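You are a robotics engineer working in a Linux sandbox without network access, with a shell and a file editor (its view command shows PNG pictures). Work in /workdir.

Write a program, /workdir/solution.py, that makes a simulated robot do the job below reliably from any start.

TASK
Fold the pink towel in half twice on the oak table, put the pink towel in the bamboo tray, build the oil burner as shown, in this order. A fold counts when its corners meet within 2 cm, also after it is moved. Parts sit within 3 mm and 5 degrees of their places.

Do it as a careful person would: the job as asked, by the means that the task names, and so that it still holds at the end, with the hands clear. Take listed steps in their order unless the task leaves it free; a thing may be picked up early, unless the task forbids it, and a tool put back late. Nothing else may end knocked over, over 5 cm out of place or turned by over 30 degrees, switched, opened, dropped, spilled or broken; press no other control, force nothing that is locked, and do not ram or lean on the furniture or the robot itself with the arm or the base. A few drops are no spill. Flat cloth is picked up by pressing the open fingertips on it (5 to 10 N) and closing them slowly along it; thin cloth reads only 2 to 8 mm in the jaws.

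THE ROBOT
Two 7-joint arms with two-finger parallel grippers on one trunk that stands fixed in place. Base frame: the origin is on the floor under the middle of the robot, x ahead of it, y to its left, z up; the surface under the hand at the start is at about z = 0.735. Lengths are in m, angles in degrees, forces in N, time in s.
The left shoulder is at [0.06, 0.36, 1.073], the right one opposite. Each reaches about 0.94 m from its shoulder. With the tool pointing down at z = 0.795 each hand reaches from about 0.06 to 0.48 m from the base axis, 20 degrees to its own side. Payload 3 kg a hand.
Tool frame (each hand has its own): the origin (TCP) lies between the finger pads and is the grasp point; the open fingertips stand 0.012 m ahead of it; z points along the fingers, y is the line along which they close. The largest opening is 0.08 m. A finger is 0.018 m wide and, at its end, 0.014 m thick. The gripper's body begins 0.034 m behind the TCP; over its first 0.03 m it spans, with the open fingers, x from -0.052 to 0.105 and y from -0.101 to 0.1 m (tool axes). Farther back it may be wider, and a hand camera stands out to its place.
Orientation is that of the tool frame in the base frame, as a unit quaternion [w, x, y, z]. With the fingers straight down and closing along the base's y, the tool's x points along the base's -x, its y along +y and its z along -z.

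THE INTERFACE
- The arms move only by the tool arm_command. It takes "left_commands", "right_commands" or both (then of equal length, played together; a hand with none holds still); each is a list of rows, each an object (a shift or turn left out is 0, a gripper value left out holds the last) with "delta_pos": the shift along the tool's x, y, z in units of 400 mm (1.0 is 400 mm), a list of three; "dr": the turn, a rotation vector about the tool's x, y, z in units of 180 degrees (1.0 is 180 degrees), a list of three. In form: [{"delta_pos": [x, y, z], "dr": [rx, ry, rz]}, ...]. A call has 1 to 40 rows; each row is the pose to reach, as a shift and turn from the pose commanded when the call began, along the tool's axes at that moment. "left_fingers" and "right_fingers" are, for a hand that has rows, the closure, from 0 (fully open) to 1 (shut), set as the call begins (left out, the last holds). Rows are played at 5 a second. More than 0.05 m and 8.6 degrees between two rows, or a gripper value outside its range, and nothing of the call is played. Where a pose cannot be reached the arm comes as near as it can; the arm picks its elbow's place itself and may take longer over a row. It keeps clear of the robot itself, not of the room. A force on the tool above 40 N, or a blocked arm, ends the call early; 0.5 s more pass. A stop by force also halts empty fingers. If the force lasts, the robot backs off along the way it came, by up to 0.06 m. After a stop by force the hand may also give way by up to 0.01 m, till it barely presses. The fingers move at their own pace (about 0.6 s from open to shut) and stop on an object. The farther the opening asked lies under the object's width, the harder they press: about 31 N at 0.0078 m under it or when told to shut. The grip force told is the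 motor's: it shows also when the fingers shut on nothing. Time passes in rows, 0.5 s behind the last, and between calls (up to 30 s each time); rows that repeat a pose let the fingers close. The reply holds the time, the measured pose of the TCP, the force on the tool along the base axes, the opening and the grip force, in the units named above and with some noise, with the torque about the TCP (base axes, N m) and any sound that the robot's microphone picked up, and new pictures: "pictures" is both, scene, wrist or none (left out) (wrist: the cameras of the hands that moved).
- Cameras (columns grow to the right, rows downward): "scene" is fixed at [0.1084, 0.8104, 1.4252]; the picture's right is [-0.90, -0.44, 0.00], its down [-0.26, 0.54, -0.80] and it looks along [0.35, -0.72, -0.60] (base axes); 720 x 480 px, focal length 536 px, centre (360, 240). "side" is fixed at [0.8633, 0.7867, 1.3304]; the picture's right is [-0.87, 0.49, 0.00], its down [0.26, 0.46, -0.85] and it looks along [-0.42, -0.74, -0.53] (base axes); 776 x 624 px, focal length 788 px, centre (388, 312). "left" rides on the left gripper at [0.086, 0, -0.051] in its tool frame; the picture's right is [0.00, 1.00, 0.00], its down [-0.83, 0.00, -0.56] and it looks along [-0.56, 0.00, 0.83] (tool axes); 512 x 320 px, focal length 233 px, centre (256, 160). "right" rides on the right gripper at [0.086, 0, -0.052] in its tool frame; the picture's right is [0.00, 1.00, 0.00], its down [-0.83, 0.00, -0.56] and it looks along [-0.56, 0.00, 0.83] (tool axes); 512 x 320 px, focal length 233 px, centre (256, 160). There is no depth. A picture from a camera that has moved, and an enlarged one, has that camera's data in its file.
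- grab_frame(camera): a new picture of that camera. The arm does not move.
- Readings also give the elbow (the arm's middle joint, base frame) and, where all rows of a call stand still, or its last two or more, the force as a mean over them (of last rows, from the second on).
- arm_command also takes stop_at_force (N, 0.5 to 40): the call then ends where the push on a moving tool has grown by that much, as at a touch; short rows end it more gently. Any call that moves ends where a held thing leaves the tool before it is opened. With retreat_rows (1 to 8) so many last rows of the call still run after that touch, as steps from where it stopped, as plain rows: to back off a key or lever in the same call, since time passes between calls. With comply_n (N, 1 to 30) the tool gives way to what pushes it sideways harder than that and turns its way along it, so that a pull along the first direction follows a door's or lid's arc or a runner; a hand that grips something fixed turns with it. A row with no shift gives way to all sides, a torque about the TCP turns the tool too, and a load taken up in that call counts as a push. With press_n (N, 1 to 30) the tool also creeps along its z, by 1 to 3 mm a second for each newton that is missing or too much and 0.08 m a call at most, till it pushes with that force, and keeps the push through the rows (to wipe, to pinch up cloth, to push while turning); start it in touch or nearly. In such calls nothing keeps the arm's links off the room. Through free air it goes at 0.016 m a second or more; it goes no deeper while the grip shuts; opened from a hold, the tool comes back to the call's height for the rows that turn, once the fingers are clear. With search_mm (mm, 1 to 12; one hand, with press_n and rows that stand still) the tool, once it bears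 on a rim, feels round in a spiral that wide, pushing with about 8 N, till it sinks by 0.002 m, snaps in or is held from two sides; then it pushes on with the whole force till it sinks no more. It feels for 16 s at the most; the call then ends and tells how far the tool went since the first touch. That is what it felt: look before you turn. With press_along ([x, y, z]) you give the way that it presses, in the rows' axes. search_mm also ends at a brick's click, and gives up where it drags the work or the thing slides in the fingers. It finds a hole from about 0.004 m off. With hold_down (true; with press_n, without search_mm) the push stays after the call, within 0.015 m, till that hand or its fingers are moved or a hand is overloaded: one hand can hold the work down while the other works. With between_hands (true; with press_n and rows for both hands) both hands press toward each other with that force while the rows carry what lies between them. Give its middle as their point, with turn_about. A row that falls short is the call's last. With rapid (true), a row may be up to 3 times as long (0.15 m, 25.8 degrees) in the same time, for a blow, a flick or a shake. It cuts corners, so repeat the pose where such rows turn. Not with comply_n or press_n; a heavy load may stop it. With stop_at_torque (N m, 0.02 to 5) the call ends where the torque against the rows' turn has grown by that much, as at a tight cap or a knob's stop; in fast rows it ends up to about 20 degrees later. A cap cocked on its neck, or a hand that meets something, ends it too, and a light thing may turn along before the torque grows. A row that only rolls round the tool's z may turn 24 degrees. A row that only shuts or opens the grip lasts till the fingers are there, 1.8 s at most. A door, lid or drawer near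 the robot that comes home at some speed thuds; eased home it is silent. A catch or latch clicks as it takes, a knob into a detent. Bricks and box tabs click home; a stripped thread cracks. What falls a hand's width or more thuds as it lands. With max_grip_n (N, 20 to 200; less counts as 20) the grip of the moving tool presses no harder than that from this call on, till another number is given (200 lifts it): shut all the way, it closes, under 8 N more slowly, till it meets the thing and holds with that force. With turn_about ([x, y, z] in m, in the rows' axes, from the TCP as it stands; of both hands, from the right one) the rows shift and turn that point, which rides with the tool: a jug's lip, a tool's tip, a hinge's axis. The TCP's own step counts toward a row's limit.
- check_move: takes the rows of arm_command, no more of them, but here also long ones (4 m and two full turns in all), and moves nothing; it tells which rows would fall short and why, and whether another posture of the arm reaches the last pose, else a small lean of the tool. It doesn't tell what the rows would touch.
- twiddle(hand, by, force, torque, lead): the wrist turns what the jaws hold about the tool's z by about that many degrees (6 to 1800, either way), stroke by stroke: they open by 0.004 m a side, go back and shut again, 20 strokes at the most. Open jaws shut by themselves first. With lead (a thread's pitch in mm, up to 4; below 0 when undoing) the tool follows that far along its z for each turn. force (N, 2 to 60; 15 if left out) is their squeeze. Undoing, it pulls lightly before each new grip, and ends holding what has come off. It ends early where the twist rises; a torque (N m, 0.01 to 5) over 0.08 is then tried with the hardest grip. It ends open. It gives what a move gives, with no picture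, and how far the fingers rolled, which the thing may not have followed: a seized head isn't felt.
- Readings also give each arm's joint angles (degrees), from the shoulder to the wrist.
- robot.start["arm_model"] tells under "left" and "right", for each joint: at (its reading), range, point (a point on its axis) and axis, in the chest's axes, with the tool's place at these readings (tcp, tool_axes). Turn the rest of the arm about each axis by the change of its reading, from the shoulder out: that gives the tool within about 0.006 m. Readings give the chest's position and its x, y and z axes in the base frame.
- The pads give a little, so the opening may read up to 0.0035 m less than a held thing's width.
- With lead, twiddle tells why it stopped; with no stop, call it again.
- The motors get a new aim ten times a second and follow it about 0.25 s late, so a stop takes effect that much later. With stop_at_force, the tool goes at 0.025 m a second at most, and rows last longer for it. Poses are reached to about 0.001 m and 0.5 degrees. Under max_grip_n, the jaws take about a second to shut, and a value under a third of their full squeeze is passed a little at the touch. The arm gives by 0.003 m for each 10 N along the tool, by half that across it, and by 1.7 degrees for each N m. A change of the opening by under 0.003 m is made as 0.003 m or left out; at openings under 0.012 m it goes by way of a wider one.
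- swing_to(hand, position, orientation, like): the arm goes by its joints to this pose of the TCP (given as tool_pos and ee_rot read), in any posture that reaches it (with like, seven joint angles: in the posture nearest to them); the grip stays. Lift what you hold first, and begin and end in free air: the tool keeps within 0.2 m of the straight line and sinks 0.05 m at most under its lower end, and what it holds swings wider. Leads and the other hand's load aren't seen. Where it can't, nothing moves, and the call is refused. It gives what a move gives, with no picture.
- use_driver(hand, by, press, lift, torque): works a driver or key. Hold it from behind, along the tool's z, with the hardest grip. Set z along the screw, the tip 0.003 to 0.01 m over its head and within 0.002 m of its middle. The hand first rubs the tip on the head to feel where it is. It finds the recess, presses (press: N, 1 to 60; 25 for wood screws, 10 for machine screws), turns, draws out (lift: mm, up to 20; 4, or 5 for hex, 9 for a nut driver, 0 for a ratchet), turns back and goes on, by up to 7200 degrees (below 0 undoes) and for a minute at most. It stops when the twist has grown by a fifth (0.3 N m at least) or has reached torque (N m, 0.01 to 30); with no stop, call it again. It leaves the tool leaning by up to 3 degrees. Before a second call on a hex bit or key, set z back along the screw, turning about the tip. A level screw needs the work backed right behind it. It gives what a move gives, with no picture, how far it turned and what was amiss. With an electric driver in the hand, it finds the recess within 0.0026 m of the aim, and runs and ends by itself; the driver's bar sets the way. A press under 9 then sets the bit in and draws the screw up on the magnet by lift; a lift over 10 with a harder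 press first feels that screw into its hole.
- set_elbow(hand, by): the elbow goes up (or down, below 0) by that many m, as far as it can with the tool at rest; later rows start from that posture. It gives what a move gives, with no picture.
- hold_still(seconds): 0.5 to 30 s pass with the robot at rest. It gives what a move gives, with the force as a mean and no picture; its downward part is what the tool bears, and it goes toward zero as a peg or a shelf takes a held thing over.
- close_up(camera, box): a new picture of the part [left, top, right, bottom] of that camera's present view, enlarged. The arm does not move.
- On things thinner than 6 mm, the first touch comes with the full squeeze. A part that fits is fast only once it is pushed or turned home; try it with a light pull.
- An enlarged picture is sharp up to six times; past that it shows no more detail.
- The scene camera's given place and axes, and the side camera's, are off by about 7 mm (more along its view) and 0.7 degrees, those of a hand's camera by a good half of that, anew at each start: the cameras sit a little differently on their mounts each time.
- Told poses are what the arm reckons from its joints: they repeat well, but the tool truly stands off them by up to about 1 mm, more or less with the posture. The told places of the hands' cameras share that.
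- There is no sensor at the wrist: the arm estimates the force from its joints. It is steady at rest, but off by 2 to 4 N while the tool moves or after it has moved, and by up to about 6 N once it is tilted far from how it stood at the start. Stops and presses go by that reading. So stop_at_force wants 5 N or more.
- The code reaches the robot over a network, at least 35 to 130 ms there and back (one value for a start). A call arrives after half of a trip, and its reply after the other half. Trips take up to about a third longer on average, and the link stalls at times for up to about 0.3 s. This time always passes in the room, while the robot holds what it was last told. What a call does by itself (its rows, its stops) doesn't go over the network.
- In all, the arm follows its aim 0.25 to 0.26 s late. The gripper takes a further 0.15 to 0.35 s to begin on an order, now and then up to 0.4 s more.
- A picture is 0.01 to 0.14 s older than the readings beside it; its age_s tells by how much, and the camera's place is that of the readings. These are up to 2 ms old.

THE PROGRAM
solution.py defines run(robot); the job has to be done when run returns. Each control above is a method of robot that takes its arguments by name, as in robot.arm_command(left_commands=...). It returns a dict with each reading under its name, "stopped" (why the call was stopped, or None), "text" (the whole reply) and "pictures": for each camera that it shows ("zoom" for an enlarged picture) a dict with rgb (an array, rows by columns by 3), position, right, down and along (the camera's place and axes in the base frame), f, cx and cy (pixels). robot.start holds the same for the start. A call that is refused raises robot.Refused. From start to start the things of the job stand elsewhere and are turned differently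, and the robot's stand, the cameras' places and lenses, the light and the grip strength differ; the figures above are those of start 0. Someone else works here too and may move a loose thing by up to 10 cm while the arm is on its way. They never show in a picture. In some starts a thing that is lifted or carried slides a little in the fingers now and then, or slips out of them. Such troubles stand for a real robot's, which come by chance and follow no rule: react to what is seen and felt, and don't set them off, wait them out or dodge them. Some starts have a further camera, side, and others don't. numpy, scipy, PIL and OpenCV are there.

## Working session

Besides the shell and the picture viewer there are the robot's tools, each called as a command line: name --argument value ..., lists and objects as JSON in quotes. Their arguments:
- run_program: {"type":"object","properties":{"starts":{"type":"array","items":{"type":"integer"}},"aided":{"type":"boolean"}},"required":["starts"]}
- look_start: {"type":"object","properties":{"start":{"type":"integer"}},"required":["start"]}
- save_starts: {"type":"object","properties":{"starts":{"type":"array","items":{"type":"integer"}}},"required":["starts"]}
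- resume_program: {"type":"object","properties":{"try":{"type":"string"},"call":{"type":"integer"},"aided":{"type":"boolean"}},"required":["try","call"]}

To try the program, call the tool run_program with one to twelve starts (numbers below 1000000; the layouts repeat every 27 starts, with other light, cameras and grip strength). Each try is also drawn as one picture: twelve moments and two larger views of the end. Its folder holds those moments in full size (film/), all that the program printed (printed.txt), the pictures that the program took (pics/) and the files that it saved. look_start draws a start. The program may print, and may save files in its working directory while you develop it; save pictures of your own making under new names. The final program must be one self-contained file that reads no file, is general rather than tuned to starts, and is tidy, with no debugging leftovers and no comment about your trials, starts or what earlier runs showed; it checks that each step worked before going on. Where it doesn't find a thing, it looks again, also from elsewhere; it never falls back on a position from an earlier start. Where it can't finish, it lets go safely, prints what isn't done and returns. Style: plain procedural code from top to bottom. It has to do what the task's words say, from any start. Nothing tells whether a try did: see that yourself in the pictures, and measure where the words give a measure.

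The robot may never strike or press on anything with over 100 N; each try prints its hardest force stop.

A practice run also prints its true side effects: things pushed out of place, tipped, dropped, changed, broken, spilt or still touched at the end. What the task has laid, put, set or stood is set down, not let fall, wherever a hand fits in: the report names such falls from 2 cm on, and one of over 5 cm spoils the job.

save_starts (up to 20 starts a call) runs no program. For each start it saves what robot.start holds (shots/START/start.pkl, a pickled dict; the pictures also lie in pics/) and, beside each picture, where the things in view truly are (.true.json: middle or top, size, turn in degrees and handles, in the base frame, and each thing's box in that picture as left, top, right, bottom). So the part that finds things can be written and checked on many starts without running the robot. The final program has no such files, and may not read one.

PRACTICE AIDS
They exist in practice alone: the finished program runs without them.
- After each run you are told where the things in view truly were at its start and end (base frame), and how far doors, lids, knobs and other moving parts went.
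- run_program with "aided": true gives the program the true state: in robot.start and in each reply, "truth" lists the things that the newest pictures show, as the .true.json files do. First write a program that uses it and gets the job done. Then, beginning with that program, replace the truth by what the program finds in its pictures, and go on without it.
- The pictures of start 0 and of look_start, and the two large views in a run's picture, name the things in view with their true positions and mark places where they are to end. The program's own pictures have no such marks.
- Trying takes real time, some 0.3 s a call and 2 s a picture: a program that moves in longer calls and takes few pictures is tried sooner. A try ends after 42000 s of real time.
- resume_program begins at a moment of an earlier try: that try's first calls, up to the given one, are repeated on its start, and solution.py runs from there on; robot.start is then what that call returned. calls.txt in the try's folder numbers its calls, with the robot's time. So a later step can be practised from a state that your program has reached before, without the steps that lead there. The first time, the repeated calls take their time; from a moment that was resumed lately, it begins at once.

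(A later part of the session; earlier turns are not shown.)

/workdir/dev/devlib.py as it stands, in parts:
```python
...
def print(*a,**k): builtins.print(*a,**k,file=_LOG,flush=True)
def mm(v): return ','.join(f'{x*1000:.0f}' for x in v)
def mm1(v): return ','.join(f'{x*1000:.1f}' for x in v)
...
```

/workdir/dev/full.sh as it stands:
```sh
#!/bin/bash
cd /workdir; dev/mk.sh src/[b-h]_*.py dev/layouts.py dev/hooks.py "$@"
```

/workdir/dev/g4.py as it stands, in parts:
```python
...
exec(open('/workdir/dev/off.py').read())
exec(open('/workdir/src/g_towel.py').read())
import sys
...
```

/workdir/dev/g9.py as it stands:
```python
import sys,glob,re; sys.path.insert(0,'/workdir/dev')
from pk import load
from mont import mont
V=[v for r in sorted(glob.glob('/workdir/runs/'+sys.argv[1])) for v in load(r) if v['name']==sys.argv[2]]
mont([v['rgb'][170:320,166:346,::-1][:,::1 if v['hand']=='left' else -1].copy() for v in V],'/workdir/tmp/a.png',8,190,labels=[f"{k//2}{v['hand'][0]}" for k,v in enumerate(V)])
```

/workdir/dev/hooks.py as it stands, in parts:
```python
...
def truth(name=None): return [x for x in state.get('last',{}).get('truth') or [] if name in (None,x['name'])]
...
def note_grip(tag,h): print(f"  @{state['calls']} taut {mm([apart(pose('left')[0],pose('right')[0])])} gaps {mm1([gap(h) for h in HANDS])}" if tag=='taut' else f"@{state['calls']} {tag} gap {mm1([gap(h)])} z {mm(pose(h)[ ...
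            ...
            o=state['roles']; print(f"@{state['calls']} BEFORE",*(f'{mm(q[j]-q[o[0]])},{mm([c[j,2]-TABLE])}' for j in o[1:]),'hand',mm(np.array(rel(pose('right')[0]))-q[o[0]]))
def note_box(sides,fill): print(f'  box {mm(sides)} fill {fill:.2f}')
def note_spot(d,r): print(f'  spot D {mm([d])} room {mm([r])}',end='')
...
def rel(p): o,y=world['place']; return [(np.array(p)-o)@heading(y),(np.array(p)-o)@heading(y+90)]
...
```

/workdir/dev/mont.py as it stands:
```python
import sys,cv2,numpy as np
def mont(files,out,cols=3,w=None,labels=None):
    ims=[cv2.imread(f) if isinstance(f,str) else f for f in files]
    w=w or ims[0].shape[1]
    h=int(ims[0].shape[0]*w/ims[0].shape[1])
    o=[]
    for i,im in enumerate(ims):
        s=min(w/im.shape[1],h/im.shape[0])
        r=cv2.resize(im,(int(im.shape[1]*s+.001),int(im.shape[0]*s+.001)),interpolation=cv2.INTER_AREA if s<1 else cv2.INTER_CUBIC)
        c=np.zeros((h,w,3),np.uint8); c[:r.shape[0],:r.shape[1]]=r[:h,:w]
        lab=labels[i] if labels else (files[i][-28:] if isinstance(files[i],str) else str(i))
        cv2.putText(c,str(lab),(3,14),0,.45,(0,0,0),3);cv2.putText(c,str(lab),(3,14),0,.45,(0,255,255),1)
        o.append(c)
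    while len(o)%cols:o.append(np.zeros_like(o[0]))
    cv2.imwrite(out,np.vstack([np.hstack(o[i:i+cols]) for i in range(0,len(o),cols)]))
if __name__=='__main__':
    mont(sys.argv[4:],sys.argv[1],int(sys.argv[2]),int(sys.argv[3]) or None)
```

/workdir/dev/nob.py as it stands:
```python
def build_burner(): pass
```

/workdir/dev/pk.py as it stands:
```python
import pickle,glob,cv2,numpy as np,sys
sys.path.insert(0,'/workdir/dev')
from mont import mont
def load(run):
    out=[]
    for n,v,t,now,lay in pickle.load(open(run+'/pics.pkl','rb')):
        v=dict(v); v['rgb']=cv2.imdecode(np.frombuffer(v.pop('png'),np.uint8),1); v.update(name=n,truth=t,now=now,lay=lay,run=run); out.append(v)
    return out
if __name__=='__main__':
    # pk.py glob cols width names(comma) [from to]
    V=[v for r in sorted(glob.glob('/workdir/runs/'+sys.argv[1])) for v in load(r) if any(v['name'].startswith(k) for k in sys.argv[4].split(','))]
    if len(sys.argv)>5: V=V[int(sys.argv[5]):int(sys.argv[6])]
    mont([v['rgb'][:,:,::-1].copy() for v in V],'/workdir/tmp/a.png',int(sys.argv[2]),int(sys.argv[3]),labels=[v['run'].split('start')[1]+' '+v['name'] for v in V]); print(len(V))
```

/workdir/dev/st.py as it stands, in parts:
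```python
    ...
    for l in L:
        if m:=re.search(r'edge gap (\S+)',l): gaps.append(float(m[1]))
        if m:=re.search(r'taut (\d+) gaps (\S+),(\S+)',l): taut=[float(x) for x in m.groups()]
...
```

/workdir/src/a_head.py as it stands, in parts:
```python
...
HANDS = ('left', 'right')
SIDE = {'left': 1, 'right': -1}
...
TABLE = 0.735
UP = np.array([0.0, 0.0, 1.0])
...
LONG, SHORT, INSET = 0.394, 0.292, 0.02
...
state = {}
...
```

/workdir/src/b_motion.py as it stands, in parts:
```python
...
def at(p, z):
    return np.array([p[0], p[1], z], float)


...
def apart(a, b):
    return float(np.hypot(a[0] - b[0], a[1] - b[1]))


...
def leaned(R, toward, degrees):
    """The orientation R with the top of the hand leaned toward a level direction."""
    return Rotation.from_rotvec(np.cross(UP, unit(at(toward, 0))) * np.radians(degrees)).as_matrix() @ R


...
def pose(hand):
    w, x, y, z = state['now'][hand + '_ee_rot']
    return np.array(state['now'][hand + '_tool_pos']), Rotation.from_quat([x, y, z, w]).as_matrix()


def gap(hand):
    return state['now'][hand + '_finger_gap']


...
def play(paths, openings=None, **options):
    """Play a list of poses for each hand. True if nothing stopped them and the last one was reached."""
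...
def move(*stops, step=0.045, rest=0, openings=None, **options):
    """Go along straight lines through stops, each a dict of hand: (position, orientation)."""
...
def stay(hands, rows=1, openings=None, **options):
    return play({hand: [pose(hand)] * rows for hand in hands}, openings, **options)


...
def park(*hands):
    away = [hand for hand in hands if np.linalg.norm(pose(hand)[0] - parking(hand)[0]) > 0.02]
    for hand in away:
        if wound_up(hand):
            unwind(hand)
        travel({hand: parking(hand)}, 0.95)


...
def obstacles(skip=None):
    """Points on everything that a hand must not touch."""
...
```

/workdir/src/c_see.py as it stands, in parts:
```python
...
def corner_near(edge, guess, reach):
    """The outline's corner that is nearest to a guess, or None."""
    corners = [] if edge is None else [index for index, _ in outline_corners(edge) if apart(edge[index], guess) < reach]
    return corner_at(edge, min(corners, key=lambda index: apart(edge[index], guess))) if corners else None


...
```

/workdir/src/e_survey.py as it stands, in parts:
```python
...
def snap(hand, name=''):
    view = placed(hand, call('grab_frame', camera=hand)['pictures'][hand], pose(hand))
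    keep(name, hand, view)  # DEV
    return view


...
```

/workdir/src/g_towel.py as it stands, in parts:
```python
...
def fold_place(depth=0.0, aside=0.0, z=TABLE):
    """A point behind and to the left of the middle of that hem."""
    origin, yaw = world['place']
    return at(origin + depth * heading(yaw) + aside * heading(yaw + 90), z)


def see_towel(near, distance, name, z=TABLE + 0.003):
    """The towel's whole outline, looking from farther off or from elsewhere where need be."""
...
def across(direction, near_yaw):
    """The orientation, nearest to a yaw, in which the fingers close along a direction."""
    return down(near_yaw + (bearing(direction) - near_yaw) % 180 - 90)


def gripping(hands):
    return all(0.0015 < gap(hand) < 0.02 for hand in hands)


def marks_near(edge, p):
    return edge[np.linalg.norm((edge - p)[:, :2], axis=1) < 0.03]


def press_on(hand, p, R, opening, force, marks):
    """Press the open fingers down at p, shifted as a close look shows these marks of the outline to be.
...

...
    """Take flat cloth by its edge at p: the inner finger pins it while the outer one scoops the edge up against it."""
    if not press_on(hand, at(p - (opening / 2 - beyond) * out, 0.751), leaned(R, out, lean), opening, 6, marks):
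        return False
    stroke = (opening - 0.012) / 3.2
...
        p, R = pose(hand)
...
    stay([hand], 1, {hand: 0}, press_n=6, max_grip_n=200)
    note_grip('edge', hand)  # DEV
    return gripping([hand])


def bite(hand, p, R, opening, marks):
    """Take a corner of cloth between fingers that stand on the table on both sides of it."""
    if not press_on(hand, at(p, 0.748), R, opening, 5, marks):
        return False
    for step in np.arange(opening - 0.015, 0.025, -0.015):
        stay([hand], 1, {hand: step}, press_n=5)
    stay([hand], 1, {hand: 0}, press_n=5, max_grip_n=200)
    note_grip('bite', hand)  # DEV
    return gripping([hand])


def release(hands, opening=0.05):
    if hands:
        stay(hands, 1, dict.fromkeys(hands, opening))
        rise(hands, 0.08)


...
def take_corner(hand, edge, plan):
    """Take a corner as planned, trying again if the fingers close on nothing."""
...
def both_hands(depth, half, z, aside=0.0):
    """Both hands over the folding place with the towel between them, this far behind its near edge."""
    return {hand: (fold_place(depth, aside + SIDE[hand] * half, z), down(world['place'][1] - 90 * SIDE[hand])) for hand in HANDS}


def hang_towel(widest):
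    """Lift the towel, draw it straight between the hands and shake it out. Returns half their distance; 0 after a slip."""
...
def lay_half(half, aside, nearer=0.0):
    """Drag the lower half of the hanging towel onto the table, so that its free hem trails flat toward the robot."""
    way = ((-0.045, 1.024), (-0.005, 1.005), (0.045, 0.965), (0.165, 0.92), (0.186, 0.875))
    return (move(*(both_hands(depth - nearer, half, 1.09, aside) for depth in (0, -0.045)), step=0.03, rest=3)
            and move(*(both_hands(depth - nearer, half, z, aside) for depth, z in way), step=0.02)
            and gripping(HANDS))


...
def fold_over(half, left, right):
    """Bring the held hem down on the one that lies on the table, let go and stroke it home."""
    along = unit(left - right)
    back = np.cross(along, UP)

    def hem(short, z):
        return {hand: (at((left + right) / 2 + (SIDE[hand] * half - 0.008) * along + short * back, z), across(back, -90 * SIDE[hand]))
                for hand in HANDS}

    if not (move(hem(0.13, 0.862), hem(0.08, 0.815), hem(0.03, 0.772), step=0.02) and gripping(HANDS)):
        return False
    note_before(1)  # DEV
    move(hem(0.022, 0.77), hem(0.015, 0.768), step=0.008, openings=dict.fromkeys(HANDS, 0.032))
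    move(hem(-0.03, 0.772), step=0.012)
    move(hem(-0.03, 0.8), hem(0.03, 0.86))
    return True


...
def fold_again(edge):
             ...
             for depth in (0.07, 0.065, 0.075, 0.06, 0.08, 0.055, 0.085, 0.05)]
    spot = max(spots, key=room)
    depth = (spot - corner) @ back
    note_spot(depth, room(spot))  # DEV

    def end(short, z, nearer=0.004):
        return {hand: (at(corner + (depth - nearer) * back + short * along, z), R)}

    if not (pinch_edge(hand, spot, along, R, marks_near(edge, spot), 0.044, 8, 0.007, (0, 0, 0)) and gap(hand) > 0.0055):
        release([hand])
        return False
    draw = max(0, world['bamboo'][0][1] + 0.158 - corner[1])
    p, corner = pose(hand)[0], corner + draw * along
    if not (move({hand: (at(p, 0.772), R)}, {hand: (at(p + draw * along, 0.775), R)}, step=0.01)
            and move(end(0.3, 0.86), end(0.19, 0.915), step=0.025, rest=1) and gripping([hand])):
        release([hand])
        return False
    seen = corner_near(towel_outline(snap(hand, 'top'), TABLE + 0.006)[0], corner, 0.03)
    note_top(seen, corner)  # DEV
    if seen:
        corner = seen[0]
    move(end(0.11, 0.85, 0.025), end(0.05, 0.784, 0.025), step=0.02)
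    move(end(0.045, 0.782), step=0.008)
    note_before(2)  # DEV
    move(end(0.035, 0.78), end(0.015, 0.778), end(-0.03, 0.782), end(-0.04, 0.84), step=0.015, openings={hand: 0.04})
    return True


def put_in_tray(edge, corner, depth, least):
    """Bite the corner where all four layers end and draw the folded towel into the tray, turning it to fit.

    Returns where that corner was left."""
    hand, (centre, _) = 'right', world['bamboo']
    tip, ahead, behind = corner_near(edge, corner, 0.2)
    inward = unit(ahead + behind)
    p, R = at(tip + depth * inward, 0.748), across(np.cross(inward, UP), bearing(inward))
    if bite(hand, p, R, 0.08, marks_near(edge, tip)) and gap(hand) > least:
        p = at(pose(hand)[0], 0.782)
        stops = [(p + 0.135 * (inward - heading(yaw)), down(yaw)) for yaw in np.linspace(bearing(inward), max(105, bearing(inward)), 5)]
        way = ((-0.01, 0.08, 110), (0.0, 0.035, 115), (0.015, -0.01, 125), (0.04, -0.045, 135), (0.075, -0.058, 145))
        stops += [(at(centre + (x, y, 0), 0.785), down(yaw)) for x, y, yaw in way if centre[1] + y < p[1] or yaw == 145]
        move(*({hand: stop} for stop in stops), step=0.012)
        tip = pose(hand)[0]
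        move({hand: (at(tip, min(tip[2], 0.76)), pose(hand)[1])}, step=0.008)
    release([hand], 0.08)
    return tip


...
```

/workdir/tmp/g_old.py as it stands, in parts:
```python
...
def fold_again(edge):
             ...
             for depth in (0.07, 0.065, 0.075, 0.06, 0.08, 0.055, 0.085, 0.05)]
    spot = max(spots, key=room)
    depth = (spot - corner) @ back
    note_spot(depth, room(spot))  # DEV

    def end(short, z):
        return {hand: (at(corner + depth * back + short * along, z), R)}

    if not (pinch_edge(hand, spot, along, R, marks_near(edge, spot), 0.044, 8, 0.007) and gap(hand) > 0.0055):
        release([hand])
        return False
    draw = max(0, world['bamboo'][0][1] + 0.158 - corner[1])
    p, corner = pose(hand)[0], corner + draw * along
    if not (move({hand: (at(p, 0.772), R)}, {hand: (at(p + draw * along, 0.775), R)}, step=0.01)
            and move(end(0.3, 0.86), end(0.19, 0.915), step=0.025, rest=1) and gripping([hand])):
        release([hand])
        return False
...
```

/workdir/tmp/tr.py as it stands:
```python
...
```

View /workdir/tmp/a.png

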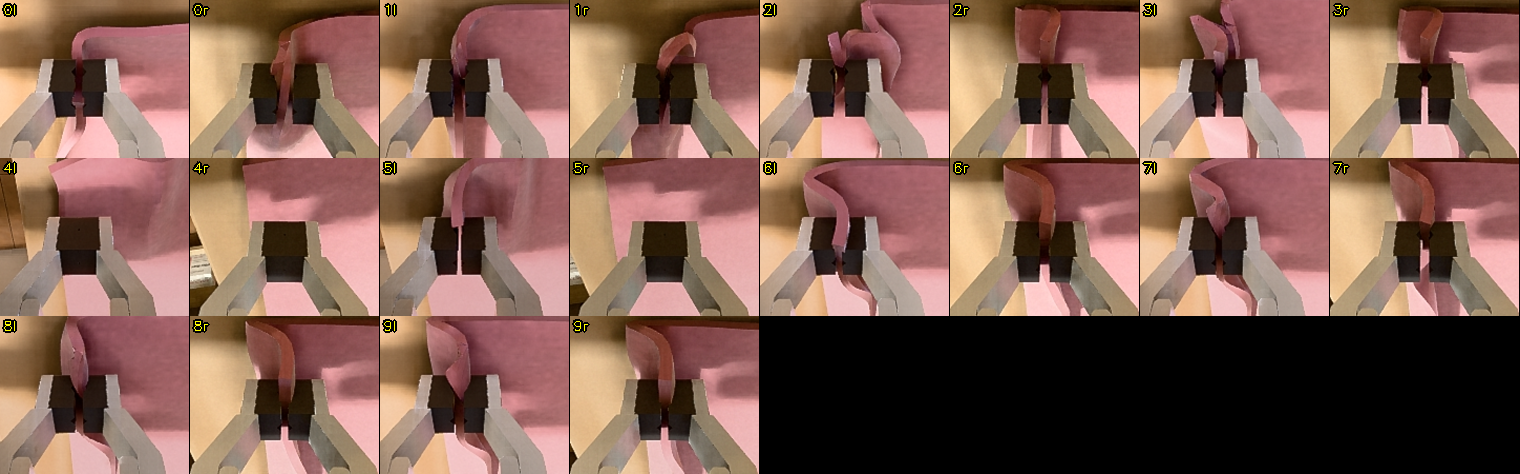

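```bash
cd /workdir && python3 - <<'E'
s=open('src/g_towel.py').read()
old=s[s.index('def pinch_edge'):s.index('def bite')]
new='''def pinch_edge(hand, p, out, R, marks, opening=0.034, lean=7, beyond=0.004, rolls=(7, 3, 0)):
    """Take flat cloth by its edge at p: the inner finger pins it while the outer one scoops the edge up against it."""
    if not press_on(hand, at(p - (opening / 2 - beyond) * out, 0.751), leaned(R, out, lean), opening, 6, marks):
        return False
    stroke = (opening - 0.012) / 3.2
    for roll in rolls:
        p, R = pose(hand)
        opening -= stroke
        shift = (UP * np.radians(roll) * opening - out * stroke) / 2
        play({hand: [(p + shift * share, leaned(R, out, -roll * share)) for share in (0.5, 1)]}, {hand: opening}, press_n=6)
    stay([hand], 1, {hand: 0}, press_n=6, max_grip_n=200)
    note_grip('edge', hand)  # DEV
    return gripping([hand])


'''
s=s.replace(old,new).replace("marks_near(edge, spot), 0.044, 8, 0.007)","marks_near(edge, spot), 0.044, 8, 0.007, (0, 0, 0))")
open('src/g_towel.py','w').write(s)
E
cat > dev/x9.py <<'E'
def cycle(start=0.03,z=0.772,aside=0.004):
    edge=see_towel(fold_place(0.1),0.37,'spread'); c=state['c']
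    park('right'); idx={}; pts=obstacles()
    for h in HANDS:
        k=corner_near(edge,fold_place(0,SIDE[h]*LONG/2+aside),0.06)
        if k is None: print('no corner'); return False
        tip,a,b=k; hem,side=(a,b) if h=='left' else (b,a); idx[h]=int(np.argmin([apart(tip,p) for p in c]))
        if not take_corner(h,edge,((tip,hem,side),True,across(np.cross(hem,UP),-90*SIDE[h]),None)): release(HANDS); print('missed'); return True
    half=hang_towel(LONG/2-0.005)
    if not half: print('lost'); return False
    if not lay_half(half,aside,-0.03): print('lay failed'); return False
    def hem(d,z): return both_hands(d,half,z,aside)
    move(hem(0.13,0.862),hem(0.08,0.815),hem(start,z),step=0.02)
    for h in HANDS: snap(h,'pre')
    c0=np.array(truth('pink towel')[0]['own_corners']); g=[gap(h) for h in HANDS]
    move(hem(start-0.008,z-.002),hem(start-0.015,z-.004),step=0.008,openings=dict.fromkeys(HANDS,0.032))
    move(hem(-0.03,z),step=0.012); move(hem(-0.03,0.8),hem(0.03,0.86)); snap('left','z')
    c1=np.array(truth('pink towel')[0]['own_corners']); O={h:np.array([0,SIDE[h]*LONG/2+aside]) for h in HANDS}
    print('CYC',start,z,'T',mm([2*half]),*(f"| {h[0]} g {mm1([g[k]])} pre {mm(rel(c0[idx[h]])-O[h])},{mm([c0[idx[h],2]-TABLE])} post {mm(rel(c1[idx[h]])-O[h])},{mm([c1[idx[h],2]-TABLE])}" for k,h in enumerate(HANDS)))
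    return True
def job():
    for a in TRIALS:
        if not cycle(*a): break
E
echo "TRIALS=[()]*8" > tmp/tr.py; python3 dev/res.py '058_start2' spread -1 dev/x9.py tmp/tr.py
```

```text
058_start2 call 110 t 221.0
```

resume_program --try "058_start2" --call 110 --aided true

```text
start 2: the program ran to its end; ended at 803 s after 324 calls; force stops 0; side effects: none; picture: runs/063_start2/film.png
truly, at the start (base frame, m): pink towel middle [0.55, -0.074, 0.754], its own corners [[0.551, -0.006, 0.738], [0.428, -0.101, 0.738], [0.634, -0.185, 0.74], [0.641, 0.035, 0.741]], 34% lying open; oak table top [0.685, -0.09, 0.735], turned -90.0 degrees; bamboo tray top [0.545, -0.435, 0.74], turned -90.0 degrees; burner base middle [0.613, 0.245, 0.746], turned -90.0 degrees; unlit tealight middle [0.49, 0.094, 0.743], turned -142.0 degrees; burner chimney middle [0.748, 0.223, 0.769], turned -14.0 degrees; oil dish middle [0.482, 0.295, 0.749], turned 95.0 degrees; geranium oil bottle middle [0.432, 0.41, 0.765], turned -139.0 degrees; geranium oil bottle middle [0.462, 0.034, 0.765], turned 160.0 degrees; burner parts tray middle [0.535, 0.255, 0.739], turned -90.0 degrees; bamboo tray middle [0.545, -0.435, 0.745], turned -90.0 degrees; oil burner leaflet middle [0.824, -0.043, 0.868], turned -93.0 degrees
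truly, at the end (base frame, m): pink towel middle [0.468, -0.1, 0.742], its own corners [[0.394, 0.091, 0.738], [0.427, -0.306, 0.738], [0.393, -0.292, 0.747], [0.382, 0.088, 0.738]], 52% lying open; oak table top [0.685, -0.09, 0.735], turned -90.0 degrees; bamboo tray top [0.545, -0.435, 0.74], turned -90.0 degrees; burner base middle [0.613, 0.245, 0.746], turned -90.0 degrees; unlit tealight middle [0.486, 0.188, 0.747], turned 98.0 degrees; burner chimney middle [0.748, 0.223, 0.769], turned -14.0 degrees; oil dish middle [0.482, 0.295, 0.749], turned 95.0 degrees; geranium oil bottle middle [0.432, 0.41, 0.765], turned -139.0 degrees; geranium oil bottle middle [0.528, 0.387, 0.765], turned 160.0 degrees; bamboo tray middle [0.545, -0.435, 0.745], turned -90.0 degrees; burner parts tray middle [0.535, 0.255, 0.739], turned -90.0 degrees; oil burner leaflet middle [0.824, -0.043, 0.868], turned -93.0 degrees
```

```bash
cd /workdir && R=$(ls -d runs/* | tail -1); echo $R; grep -E "CYC|lost|missed|no corner|failed|Error|END|\[@" $R/log.txt | cut -c1-200; python3 dev/g9.py "$(basename $R)" pre
```

```text
runs/063_start2
CYC 0.03 0.772 T 359 | l g 4.4 pre 28,-9,22 post 5,1,5 | r g 2.6 pre 29,-2,23 post 12,3,8
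CYC 0.03 0.772 T 344 | l g 3.3 pre 24,3,43 post 6,2,3 | r g 3.0 pre 29,5,44 post 5,5,10
CYC 0.03 0.772 T 347 | l g 4.1 pre 28,-7,20 post 5,-0,3 | r g 3.7 pre 30,4,40 post 2,6,10
CYC 0.03 0.772 T 346 | l g 5.2 pre 29,-6,22 post 3,1,3 | r g 3.3 pre 29,2,42 post 2,6,11
CYC 0.03 0.772 T 348 | l g 4.1 pre 30,-9,19 post 6,-2,3 | r g 3.7 pre 29,16,36 post 5,15,18
CYC 0.03 0.772 T 345 | l g 3.7 pre 28,-14,20 post 4,-9,3 | r g 3.7 pre 28,6,36 post -10,1,10
missed
CYC 0.03 0.772 T 355 | l g 4.8 pre 29,-8,20 post 12,-2,3 | r g 3.7 pre 30,6,37 post 6,12,12
END t 802.4 calls 324
```

View /workdir/tmp/a.png

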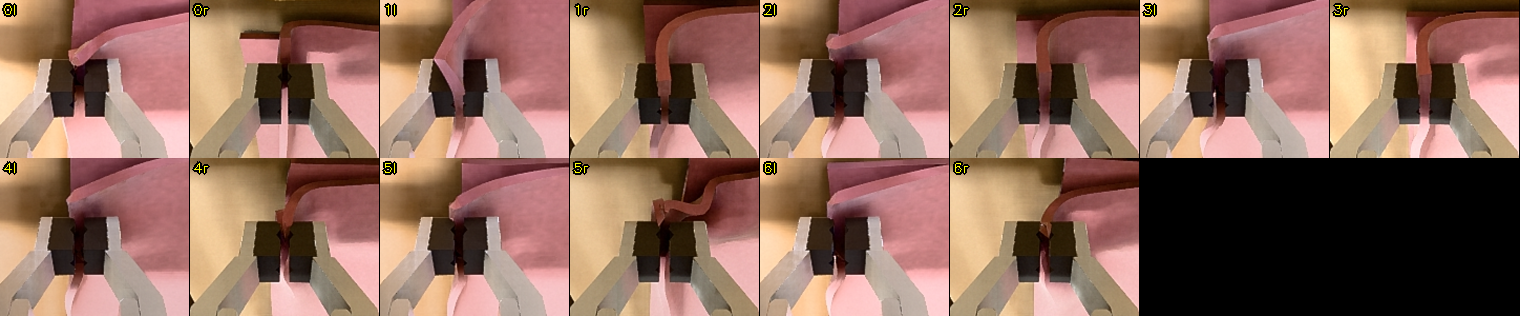

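```bash
cd /workdir && grep -B4 "missed" runs/063_start2/log.txt | cut -c1-220; grep -o "edge gap [0-9.]*" runs/063_start2/log.txt | tr '\n' ' ' | sed 's/edge gap //g'; grep -n "def pinch_edge" -A14 src/g_towel.py | head -20
```

```text
@260 t=689.6 spread: open 0.54 31,198 40,-201 -10,-192 4,192
  l shift -2,-2 (0.9)    l [36, 26, 0, 144, -46, 6, -4] @271 edge gap 5.2 z 754
  r shift 0,5 (0.8)    r [4, 23, -5, 149, -112, -2, 21]   unwind r [-18, 14, 28, 96, -7, 72, 12]     to r [8, 12, -1, 97, 0, 71, 7]
  @285 MISS 1.0 1,0,-4 0,-0,-0
missed
4.8 0.0 6.7 4.1 5.2 4.1 4.8 5.2 4.1 4.1 3.7 5.9 4.1 5.2 5.2 4.1 70:def pinch_edge(hand, p, out, R, marks, opening=0.034, lean=7, beyond=0.004, rolls=(7, 3, 0)):
71-    """Take flat cloth by its edge at p: the inner finger pins it while the outer one scoops the edge up against it."""
72-    if not press_on(hand, at(p - (opening / 2 - beyond) * out, 0.751), leaned(R, out, lean), opening, 6, marks):
73-        return False
74-    stroke = (opening - 0.012) / 3.2
75-    for roll in rolls:
76-        p, R = pose(hand)
77-        opening -= stroke
78-        shift = (UP * np.radians(roll) * opening - out * stroke) / 2
79-        play({hand: [(p + shift * share, leaned(R, out, -roll * share)) for share in (0.5, 1)]}, {hand: opening}, press_n=6)
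80-    stay([hand], 1, {hand: 0}, press_n=6, max_grip_n=200)
81-    note_grip('edge', hand)  # DEV
82-    return gripping([hand])
83-
84-
```

```bash
cd /workdir && python3 - <<'E'
s=open('src/g_towel.py').read()
s=s.replace("hem(0.08, 0.815), hem(0.03, 0.772), step=0.02)","hem(0.08, 0.815), hem(0.026, 0.772), step=0.02)")
s=s.replace("""    move(hem(0.022, 0.77), hem(0.015, 0.768), step=0.008, openings=dict.fromkeys(HANDS, 0.032))
    move(hem(-0.03, 0.772), step=0.012)
    move(hem(-0.03, 0.8), hem(0.03, 0.86))
""","""    move(hem(0.018, 0.77), hem(0.011, 0.768), step=0.008, openings=dict.fromkeys(HANDS, 0.032))
    move(hem(-0.03, 0.772), step=0.012)
    move(hem(-0.03, 0.8), hem(-0.01, 0.83), rest=1)
    note_after(1)  # DEV
    move(hem(0.03, 0.86))
""")
s=s.replace("def end(short, z, nearer=0.004):","def end(short, z, nearer=-0.011):").replace("end(0.11, 0.85, 0.025), end(0.05, 0.784, 0.025)","end(0.11, 0.85, 0.01), end(0.05, 0.784, 0.01)")
s=s.replace("""    release([hand], 0.08)
    return tip""","""    release([hand], 0.08)
    note_after(3)  # DEV
    return tip""")
open('src/g_towel.py','w').write(s)
s=open('dev/hooks.py').read()
s=s.replace("def note_box(","""def note_after(k):
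    for h in HANDS[k>1:]: snap(h,'after%d'%k)
def note_box(""")
open('dev/hooks.py','w').write(s)
E
dev/full.sh dev/nob.py; python3 -c "import ast;ast.parse(open('/workdir/solution.py').read())"
```

```text
(no output)
```

run_program --starts '[23,25,26,28,35,37,38,42]' --aided true

```text
start 23: the program ran to its end; ended at 836 s after 419 calls; force stops 1, the hardest at 47 N; side effects: none; picture: runs/064_start23/film.png
truly, at the start (base frame, m): pink towel middle [0.637, -0.158, 0.754], its own corners [[0.641, -0.088, 0.738], [0.514, -0.176, 0.738], [0.719, -0.267, 0.738], [0.728, -0.052, 0.739]], 34% lying open; oak table top [0.685, -0.09, 0.735], turned -90.0 degrees; bamboo tray top [0.545, -0.435, 0.74], turned -90.0 degrees; burner base middle [0.613, 0.245, 0.746], turned -90.0 degrees; unlit tealight middle [0.679, 0.423, 0.743], turned -164.0 degrees; burner chimney middle [0.512, 0.271, 0.773], turned -139.0 degrees; oil dish middle [0.424, 0.43, 0.745], turned 97.0 degrees; geranium oil bottle middle [0.5, 0.006, 0.765], turned -63.0 degrees; geranium oil bottle middle [0.566, 0.066, 0.765], turned -29.0 degrees; burner parts tray middle [0.535, 0.255, 0.739], turned -90.0 degrees; bamboo tray middle [0.545, -0.435, 0.745], turned -90.0 degrees; oil burner leaflet middle [0.886, -0.03, 0.868], turned -82.0 degrees
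truly, at the end (base frame, m): pink towel middle [0.488, -0.359, 0.77], its own corners [[0.561, -0.399, 0.743], [0.472, -0.432, 0.75], [0.479, -0.414, 0.743], [0.529, -0.4, 0.743]], 18% lying open; oak table top [0.685, -0.09, 0.735], turned -90.0 degrees; bamboo tray top [0.545, -0.435, 0.74], turned -90.0 degrees; burner base middle [0.613, 0.245, 0.746], turned -90.0 degrees; unlit tealight middle [0.679, 0.423, 0.743], turned -164.0 degrees; burner chimney middle [0.512, 0.271, 0.773], turned -139.0 degrees; oil dish middle [0.424, 0.43, 0.745], turned 97.0 degrees; geranium oil bottle middle [0.448, 0.334, 0.769], turned -63.0 degrees; geranium oil bottle middle [0.708, 0.274, 0.765], turned -29.0 degrees; bamboo tray middle [0.545, -0.435, 0.745], turned -90.0 degrees; face scrub tube middle [0.614, -0.862, 1.125], turned -179.0 degrees; burner parts tray middle [0.535, 0.255, 0.739], turned -90.0 degrees; face scrub tube middle [0.697, -0.86, 1.125], turned -179.0 degrees

start 25: the program ran to its end; ended at 1303 s after 603 calls; force stops 3, the hardest at 40 N; side effects: none; picture: runs/064_start25/film.png
truly, at the start (base frame, m): pink towel middle [0.54, -0.001, 0.756], its own corners [[0.539, 0.067, 0.738], [0.424, -0.034, 0.738], [0.636, -0.111, 0.748], [0.597, 0.115, 0.738]], 31% lying open; bamboo tray top [0.445, -0.335, 0.74], turned -90.0 degrees; burner base middle [0.616, 0.345, 0.746], turned -103.0 degrees; unlit tealight middle [0.454, 0.192, 0.743], turned -19.0 degrees; burner chimney middle [0.537, 0.41, 0.773], turned -92.0 degrees; oil dish middle [0.455, 0.403, 0.749], turned -103.0 degrees; geranium oil bottle middle [0.334, 0.38, 0.765], turned 162.0 degrees; geranium oil bottle middle [0.352, 0.451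, 0.765], turned 169.0 degrees; burner parts tray middle [0.543, 0.373, 0.739], turned -103.0 degrees; oil burner leaflet middle [0.732, -0.106, 0.868], turned -84.0 degrees
truly, at the end (base frame, m): pink towel middle [0.508, -0.022, 0.749], its own corners [[0.498, -0.085, 0.749], [0.341, -0.135, 0.756], [0.509, -0.175, 0.749], [0.503, 0.199, 0.742]], 36% lying open; oak table top [0.585, 0.01, 0.735], turned -90.0 degrees; bamboo tray top [0.445, -0.335, 0.74], turned -90.0 degrees; burner base middle [0.616, 0.345, 0.746], turned -103.0 degrees; unlit tealight middle [0.484, 0.31, 0.747], turned -49.0 degrees; burner chimney middle [0.537, 0.41, 0.773], turned -92.0 degrees; oil dish middle [0.455, 0.403, 0.749], turned -103.0 degrees; geranium oil bottle middle [0.334, 0.38, 0.765], turned 162.0 degrees; geranium oil bottle middle [0.352, 0.451, 0.765], turned 169.0 degrees; face scrub tube middle [0.514, -0.762, 1.125], turned -179.0 degrees; face scrub tube middle [0.597, -0.76, 1.125], turned -179.0 degrees; face scrub tube middle [0.512, -0.821, 1.125], turned -178.0 degrees; face scrub tube middle [0.596, -0.823, 1.125], turned 178.0 degrees; burner parts tray middle [0.543, 0.373, 0.739], turned -103.0 degrees; face scrub tube middle [0.426, -0.823, 1.125], turned 178.0 degrees; day cream jar middle [0.299, -0.773, 1.077], turned -179.0 degrees

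start 26: the program ran to its end; ended at 383 s after 196 calls; force stops 0; side effects: none; picture: runs/064_start26/film.png
truly, at the start (base frame, m): pink towel middle [0.666, -0.043, 0.754], its own corners [[0.618, 0.015, 0.738], [0.585, -0.139, 0.738], [0.792, -0.076, 0.765], [0.642, 0.087, 0.738]], 33% lying open; oak table top [0.735, -0.04, 0.735], turned -90.0 degrees; bamboo tray top [0.595, -0.385, 0.74], turned -90.0 degrees; burner base middle [0.754, 0.241, 0.746], turned -100.0 degrees; unlit tealight middle [0.452, 0.311, 0.743], turned 170.0 degrees; burner chimney middle [0.667, 0.322, 0.773], turned -100.0 degrees; oil dish middle [0.597, 0.142, 0.746], turned -5.0 degrees; geranium oil bottle middle [0.565, 0.512, 0.765], turned 85.0 degrees; geranium oil bottle middle [0.587, 0.317, 0.769], turned -54.0 degrees; burner parts tray middle [0.679, 0.264, 0.739], turned -100.0 degrees; oil burner leaflet middle [0.876, -0.118, 0.868], turned -92.0 degrees; bamboo tray middle [0.595, -0.385, 0.745], turned -90.0 degrees; till cash key middle [0.309, 0.687, 1.074], slid to -0.0 (shut 0.0, open 0.002)
truly, at the end (base frame, m): pink towel middle [0.612, -0.377, 0.753], its own corners [[0.691, -0.46, 0.759], [0.65, -0.469, 0.746], [0.676, -0.473, 0.745], [0.695, -0.466, 0.75]], 26% lying open; oak table top [0.735, -0.04, 0.735], turned -90.0 degrees; bamboo tray top [0.595, -0.385, 0.74], turned -90.0 degrees; burner base middle [0.754, 0.241, 0.746], turned -100.0 degrees; unlit tealight middle [0.452, 0.311, 0.743], turned 170.0 degrees; burner chimney middle [0.667, 0.322, 0.773], turned -100.0 degrees; oil dish middle [0.598, 0.223, 0.749], turned 155.0 degrees; geranium oil bottle middle [0.565, 0.512, 0.765], turned 85.0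 degrees; geranium oil bottle middle [0.587, 0.317, 0.769], turned -54.0 degrees; till cash key middle [0.309, 0.687, 1.074], slid to -0.0 (shut 0.0, open 0.002); till void key middle [0.309, 0.756, 1.096], slid to -0.0 (shut 0.0, open 0.002); day cream jar middle [0.449, -0.822, 1.077], turned -179.0 degrees; bamboo tray middle [0.595, -0.385, 0.745], turned -90.0 degrees; face scrub tube middle [0.664, -0.812, 1.125], turned -179.0 degrees; day cream jar middle [0.357, -0.824, 1.077], turned -61.0 degrees; face scrub tube middle [0.576, -0.873, 1.125], turned 178.0 degrees
truly, parts that move: till cash key slides from 0 (shut) to 2 (open) mm: -0 at the start, -0 to -0 on the way, -0 at the end; till void key slides from 0 (shut) to 2 (open) mm: -0 at the start, -0 to -0 on the way, -0 at the end; till five key slides from 0 (shut) to 2 (open) mm: -0 at the start, -0 to -0 on the way, -0 at the end; till one key slides from 0 (shut) to 2 (open) mm: -0 at the start, -0 to -0 on the way, -0 at the end

start 28: the program ran to its end; ended at 426 s after 222 calls; force stops 0; side effects: none; picture: runs/064_start28/film.png
truly, at the start (base frame, m): pink towel middle [0.536, 0.004, 0.754], its own corners [[0.547, 0.069, 0.738], [0.411, -0.007, 0.738], [0.619, -0.118, 0.739], [0.653, 0.107, 0.739]], 34% lying open; oak table top [0.585, 0.01, 0.735], turned -90.0 degrees; bamboo tray top [0.445, -0.335, 0.74], turned -90.0 degrees; burner base middle [0.513, 0.345, 0.746], turned -90.0 degrees; unlit tealight middle [0.645, 0.399, 0.743], turned 32.0 degrees; burner chimney middle [0.366, 0.42, 0.773], turned 127.0 degrees; oil dish middle [0.405, 0.155, 0.745], turned 31.0 degrees; geranium oil bottle middle [0.413, 0.292, 0.769], turned 34.0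 degrees; geranium oil bottle middle [0.333, 0.206, 0.765], turned -178.0 degrees; burner parts tray middle [0.435, 0.355, 0.739], turned -90.0 degrees; oil burner leaflet middle [0.785, 0.061, 0.868], turned -81.0 degrees
truly, at the end (base frame, m): pink towel middle [0.458, -0.331, 0.752], its own corners [[0.541, -0.415, 0.761], [0.548, -0.405, 0.743], [0.54, -0.403, 0.749], [0.553, -0.409, 0.751]], 26% lying open; oak table top [0.585, 0.01, 0.735], turned -90.0 degrees; bamboo tray top [0.445, -0.335, 0.74], turned -90.0 degrees; burner base middle [0.513, 0.345, 0.746], turned -90.0 degrees; unlit tealight middle [0.645, 0.399, 0.743], turned 32.0 degrees; burner chimney middle [0.366, 0.42, 0.773], turned 127.0 degrees; oil dish middle [0.389, 0.291, 0.749], turned -45.0 degrees; geranium oil bottle middle [0.428, 0.49, 0.765], turned 34.0 degrees; geranium oil bottle middle [0.348, 0.53, 0.765], turned 172.0 degrees; day cream jar middle [0.299, -0.773, 1.077], turned -179.0 degrees; burner parts tray middle [0.435, 0.355, 0.739], turned -90.0 degrees; bamboo tray middle [0.445, -0.335, 0.745], turned -90.0 degrees; rose toner bottle middle [0.534, -0.766, 0.832], turned 142.0 degrees; rose toner bottle middle [0.458, -0.763, 0.832], turned 167.0 degrees; rose toner bottle middle [0.606, -0.767, 0.832], turned 168.0 degrees; rose toner bottle middle [0.679, -0.763, 0.832], turned -171.0 degrees

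start 35: the program ran to its end; ended at 1299 s after 666 calls; force stops 1, the hardest at 40 N; side effects: none; picture: runs/064_start35/film.png
truly, at the start (base frame, m): pink towel middle [0.531, -0.011, 0.754], its own corners [[0.498, 0.057, 0.738], [0.431, -0.084, 0.738], [0.66, -0.074, 0.739], [0.541, 0.123, 0.738]], 33% lying open; oak table top [0.635, -0.04, 0.735], turned -90.0 degrees; bamboo tray top [0.495, -0.385, 0.74], turned -90.0 degrees; burner base middle [0.563, 0.295, 0.746], turned -90.0 degrees; unlit tealight middle [0.483, 0.228, 0.747], turned -147.0 degrees; burner chimney middle [0.391, 0.335, 0.773], turned -169.0 degrees; oil dish middle [0.396, 0.109, 0.745], turned 22.0 degrees; geranium oil bottle middle [0.681, 0.257, 0.765], turned 138.0 degrees; geranium oil bottle middle [0.33, 0.258, 0.765], turned 41.0 degrees; burner parts tray middle [0.485, 0.305, 0.739], turned -90.0 degrees; oil burner leaflet middle [0.848, -0.075, 0.868], turned -93.0 degrees; bamboo tray middle [0.495, -0.385, 0.745], turned -90.0 degrees
truly, at the end (base frame, m): pink towel middle [0.452, -0.292, 0.764], its own corners [[0.359, -0.333, 0.761], [0.43, -0.343, 0.743], [0.397, -0.343, 0.743], [0.368, -0.342, 0.743]], 21% lying open; oak table top [0.635, -0.04, 0.735], turned -90.0 degrees; bamboo tray top [0.501, -0.375, 0.74], turned -89.0 degrees; burner base middle [0.563, 0.295, 0.746], turned -90.0 degrees; unlit tealight middle [0.483, 0.228, 0.747], turned -147.0 degrees; burner chimney middle [0.391, 0.335, 0.773], turned -169.0 degrees; oil dish middle [0.396, 0.24, 0.749], turned 22.0 degrees; geranium oil bottle middle [0.677, 0.319, 0.765], turned 138.0 degrees; geranium oil bottle middle [0.396, 0.439, 0.765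], turned 92.0 degrees; bamboo tray middle [0.501, -0.375, 0.745], turned -89.0 degrees; burner parts tray middle [0.485, 0.305, 0.739], turned -90.0 degrees; day cream jar middle [0.349, -0.822, 1.077], turned -179.0 degrees; face scrub tube middle [0.726, -0.81, 1.125], turned 179.0 degrees
truly, parts that move: till cash drawer slides from 0 (shut) to 300 (open) mm: 0 at the start, 0 to 0 on the way, 0 at the end

start 37: the program ran to its end; ended at 361 s after 200 calls; force stops 0; side effects: none; picture: runs/064_start37/film.png
truly, at the start (base frame, m): pink towel middle [0.553, -0.009, 0.754], its own corners [[0.543, 0.056, 0.738], [0.433, -0.047, 0.738], [0.654, -0.102, 0.739], [0.618, 0.11, 0.739]], 34% lying open; oak table top [0.685, 0.01, 0.735], turned -90.0 degrees; bamboo tray top [0.545, -0.335, 0.74], turned -90.0 degrees; burner base middle [0.582, 0.377, 0.746], turned -124.0 degrees; unlit tealight middle [0.657, 0.183, 0.743], turned -113.0 degrees; burner chimney middle [0.494, 0.53, 0.769], turned -52.0 degrees; oil dish middle [0.514, 0.128, 0.745], turned 178.0 degrees; geranium oil bottle middle [0.359, 0.279, 0.765], turned 31.0 degrees; geranium oil bottle middle [0.428, 0.43, 0.769], turned 120.0 degrees; oil burner leaflet middle [0.833, 0.064, 0.868], turned -97.0 degrees; burner parts tray middle [0.535, 0.355, 0.739], turned -90.0 degrees; bamboo tray middle [0.545, -0.335, 0.745], turned -90.0 degrees; till cash key middle [0.259, 0.737, 1.074], slid to -0.0 (shut 0.0, open 0.002)
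truly, at the end (base frame, m): pink towel middle [0.631, 0.158, 0.744], its own corners [[0.655, 0.337, 0.742], [0.428, 0.048, 0.74], [0.65, -0.076, 0.738], [0.698, 0.241, 0.74]], 78% lying open; oak table top [0.685, 0.01, 0.735], turned -90.0 degrees; bamboo tray top [0.545, -0.335, 0.74], turned -90.0 degrees; burner base middle [0.582, 0.377, 0.746], turned -124.0 degrees; unlit tealight middle [0.706, 0.272, 0.743], turned -94.0 degrees; burner chimney middle [0.494, 0.53, 0.769], turned -52.0 degrees; oil dish middle [0.746, 0.356, 0.745], turned 125.0 degrees; geranium oil bottle middle [0.606, 0.531, 0.765], turned 31.0 degrees; geranium oil bottle middle [0.428, 0.43, 0.769], turned 120.0 degrees; face scrub tube middle [0.614, -0.762, 1.125], turned -179.0 degrees; day cream jar middle [0.399, -0.773, 1.077], turned -179.0 degrees; face scrub tube middle [0.697, -0.76, 1.125], turned -179.0 degrees; face scrub tube middle [0.612, -0.821, 1.125], turned -178.0 degrees; burner parts tray middle [0.535, 0.355, 0.739], turned -90.0 degrees; bamboo tray middle [0.545, -0.335, 0.745], turned -90.0 degrees; day cream jar middle [0.307, -0.775, 1.077], turned -61.0 degrees
truly, parts that move: till cash key slides from 0 (shut) to 2 (open) mm: -0 at the start, -0 to -0 on the way, -0 at the end; till void key slides from 0 (shut) to 2 (open) mm: -0 at the start, -0 to -0 on the way, -0 at the end

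start 38: the program ran to its end; ended at 309 s after 160 calls; force stops 0; side effects: none; picture: runs/064_start38/film.png
truly, at the start (base frame, m): pink towel middle [0.479, -0.098, 0.754], its own corners [[0.451, -0.036, 0.738], [0.38, -0.173, 0.738], [0.612, -0.16, 0.74], [0.484, 0.032, 0.738]], 33% lying open; oak table top [0.635, -0.09, 0.735], turned -90.0 degrees; bamboo tray top [0.495, -0.435, 0.74], turned -90.0 degrees; burner base middle [0.583, 0.275, 0.746], turned 96.0 degrees; unlit tealight middle [0.46, 0.323, 0.747], turned -176.0 degrees; burner chimney middle [0.376, 0.414, 0.769], turned 147.0 degrees; oil dish middle [0.376, 0.013, 0.745], turned 127.0 degrees; geranium oil bottle middle [0.399, 0.293, 0.769], turned -108.0 degrees; geranium oil bottle middle [0.362, 0.085, 0.765], turned 163.0 degrees; burner parts tray middle [0.511, 0.263, 0.739], turned -91.0 degrees; bamboo tray middle [0.495, -0.435, 0.745], turned -90.0 degrees; oil burner leaflet middle [0.775, 0.042, 0.868], turned -90.0 degrees
truly, at the end (base frame, m): pink towel middle [0.512, -0.437, 0.757], its own corners [[0.591, -0.473, 0.743], [0.604, -0.493, 0.753], [0.6, -0.512, 0.744], [0.601, -0.512, 0.765]], 25% lying open; oak table top [0.635, -0.09, 0.735], turned -90.0 degrees; bamboo tray top [0.495, -0.435, 0.74], turned -90.0 degrees; burner base middle [0.583, 0.275, 0.746], turned 96.0 degrees; unlit tealight middle [0.46, 0.323, 0.747], turned -176.0 degrees; burner chimney middle [0.376, 0.414, 0.769], turned 147.0 degrees; oil dish middle [0.419, 0.21, 0.749], turned 127.0 degrees; geranium oil bottle middle [0.399, 0.293, 0.769], turned -108.0 degrees; geranium oil bottle middle [0.478, 0.41, 0.765], turned 166.0 degrees; bamboo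 tray middle [0.495, -0.435, 0.745], turned -90.0 degrees; face scrub tube middle [0.564, -0.862, 1.125], turned -179.0 degrees; burner parts tray middle [0.511, 0.263, 0.739], turned -91.0 degrees

start 42: the program ran to its end; ended at 355 s after 185 calls; force stops 0; side effects: none; picture: runs/064_start42/film.png
truly, at the start (base frame, m): pink towel middle [0.628, -0.097, 0.754], its own corners [[0.618, -0.023, 0.738], [0.508, -0.133, 0.738], [0.723, -0.195, 0.739], [0.734, 0.019, 0.739]], 34% lying open; oak table top [0.735, -0.04, 0.735], turned -90.0 degrees; bamboo tray top [0.595, -0.385, 0.74], turned -90.0 degrees; burner base middle [0.719, 0.21, 0.746], turned -115.0 degrees; unlit tealight middle [0.65, 0.242, 0.747], turned -100.0 degrees; burner chimney middle [0.478, 0.502, 0.769], turned 103.0 degrees; oil dish middle [0.51, 0.043, 0.745], turned -36.0 degrees; geranium oil bottle middle [0.438, 0.323, 0.765], turned 140.0 degrees; geranium oil bottle middle [0.672, 0.51, 0.765], turned -151.0 degrees; burner parts tray middle [0.653, 0.252, 0.739], turned -115.0 degrees; oil burner leaflet middle [0.946, -0.043, 0.868], turned -88.0 degrees; bamboo tray middle [0.595, -0.385, 0.745], turned -90.0 degrees
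truly, at the end (base frame, m): pink towel middle [0.617, -0.361, 0.756], its own corners [[0.697, -0.46, 0.757], [0.68, -0.474, 0.746], [0.527, -0.354, 0.743], [0.675, -0.465, 0.756]], 27% lying open; oak table top [0.735, -0.04, 0.735], turned -90.0 degrees; bamboo tray top [0.595, -0.386, 0.74], turned -90.0 degrees; burner base middle [0.719, 0.21, 0.746], turned -115.0 degrees; unlit tealight middle [0.65, 0.242, 0.747], turned -100.0 degrees; burner chimney middle [0.478, 0.502, 0.769], turned 103.0 degrees; oil dish middle [0.556, 0.239, 0.749], turned -62.0 degrees; geranium oil bottle middle [0.438, 0.323, 0.765], turned 140.0 degrees; geranium oil bottle middle [0.672, 0.51, 0.765], turned -151.0 degrees; till cash key middle [0.309, 0.687, 1.074], slid to -0.0 (shut 0.0, open 0.002); till void key middle [0.309, 0.756, 1.096], slid to -0.0 (shut 0.0, open 0.002); bamboo tray middle [0.595, -0.386, 0.745], turned -90.0 degrees; day cream jar middle [0.357, -0.824, 1.077], turned -61.0 degrees; face scrub tube middle [0.747, -0.81, 1.125], turned -179.0 degrees; burner parts tray middle [0.653, 0.252, 0.739], turned -115.0 degrees; day cream jar middle [0.264, -0.826, 1.077], turned 180.0 degrees
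truly, parts that move: till cash key slides from 0 (shut) to 2 (open) mm: -0 at the start, -0 to -0 on the way, -0 at the end; till void key slides from 0 (shut) to 2 (open) mm: -0 at the start, -0 to -0 on the way, -0 at the end
```

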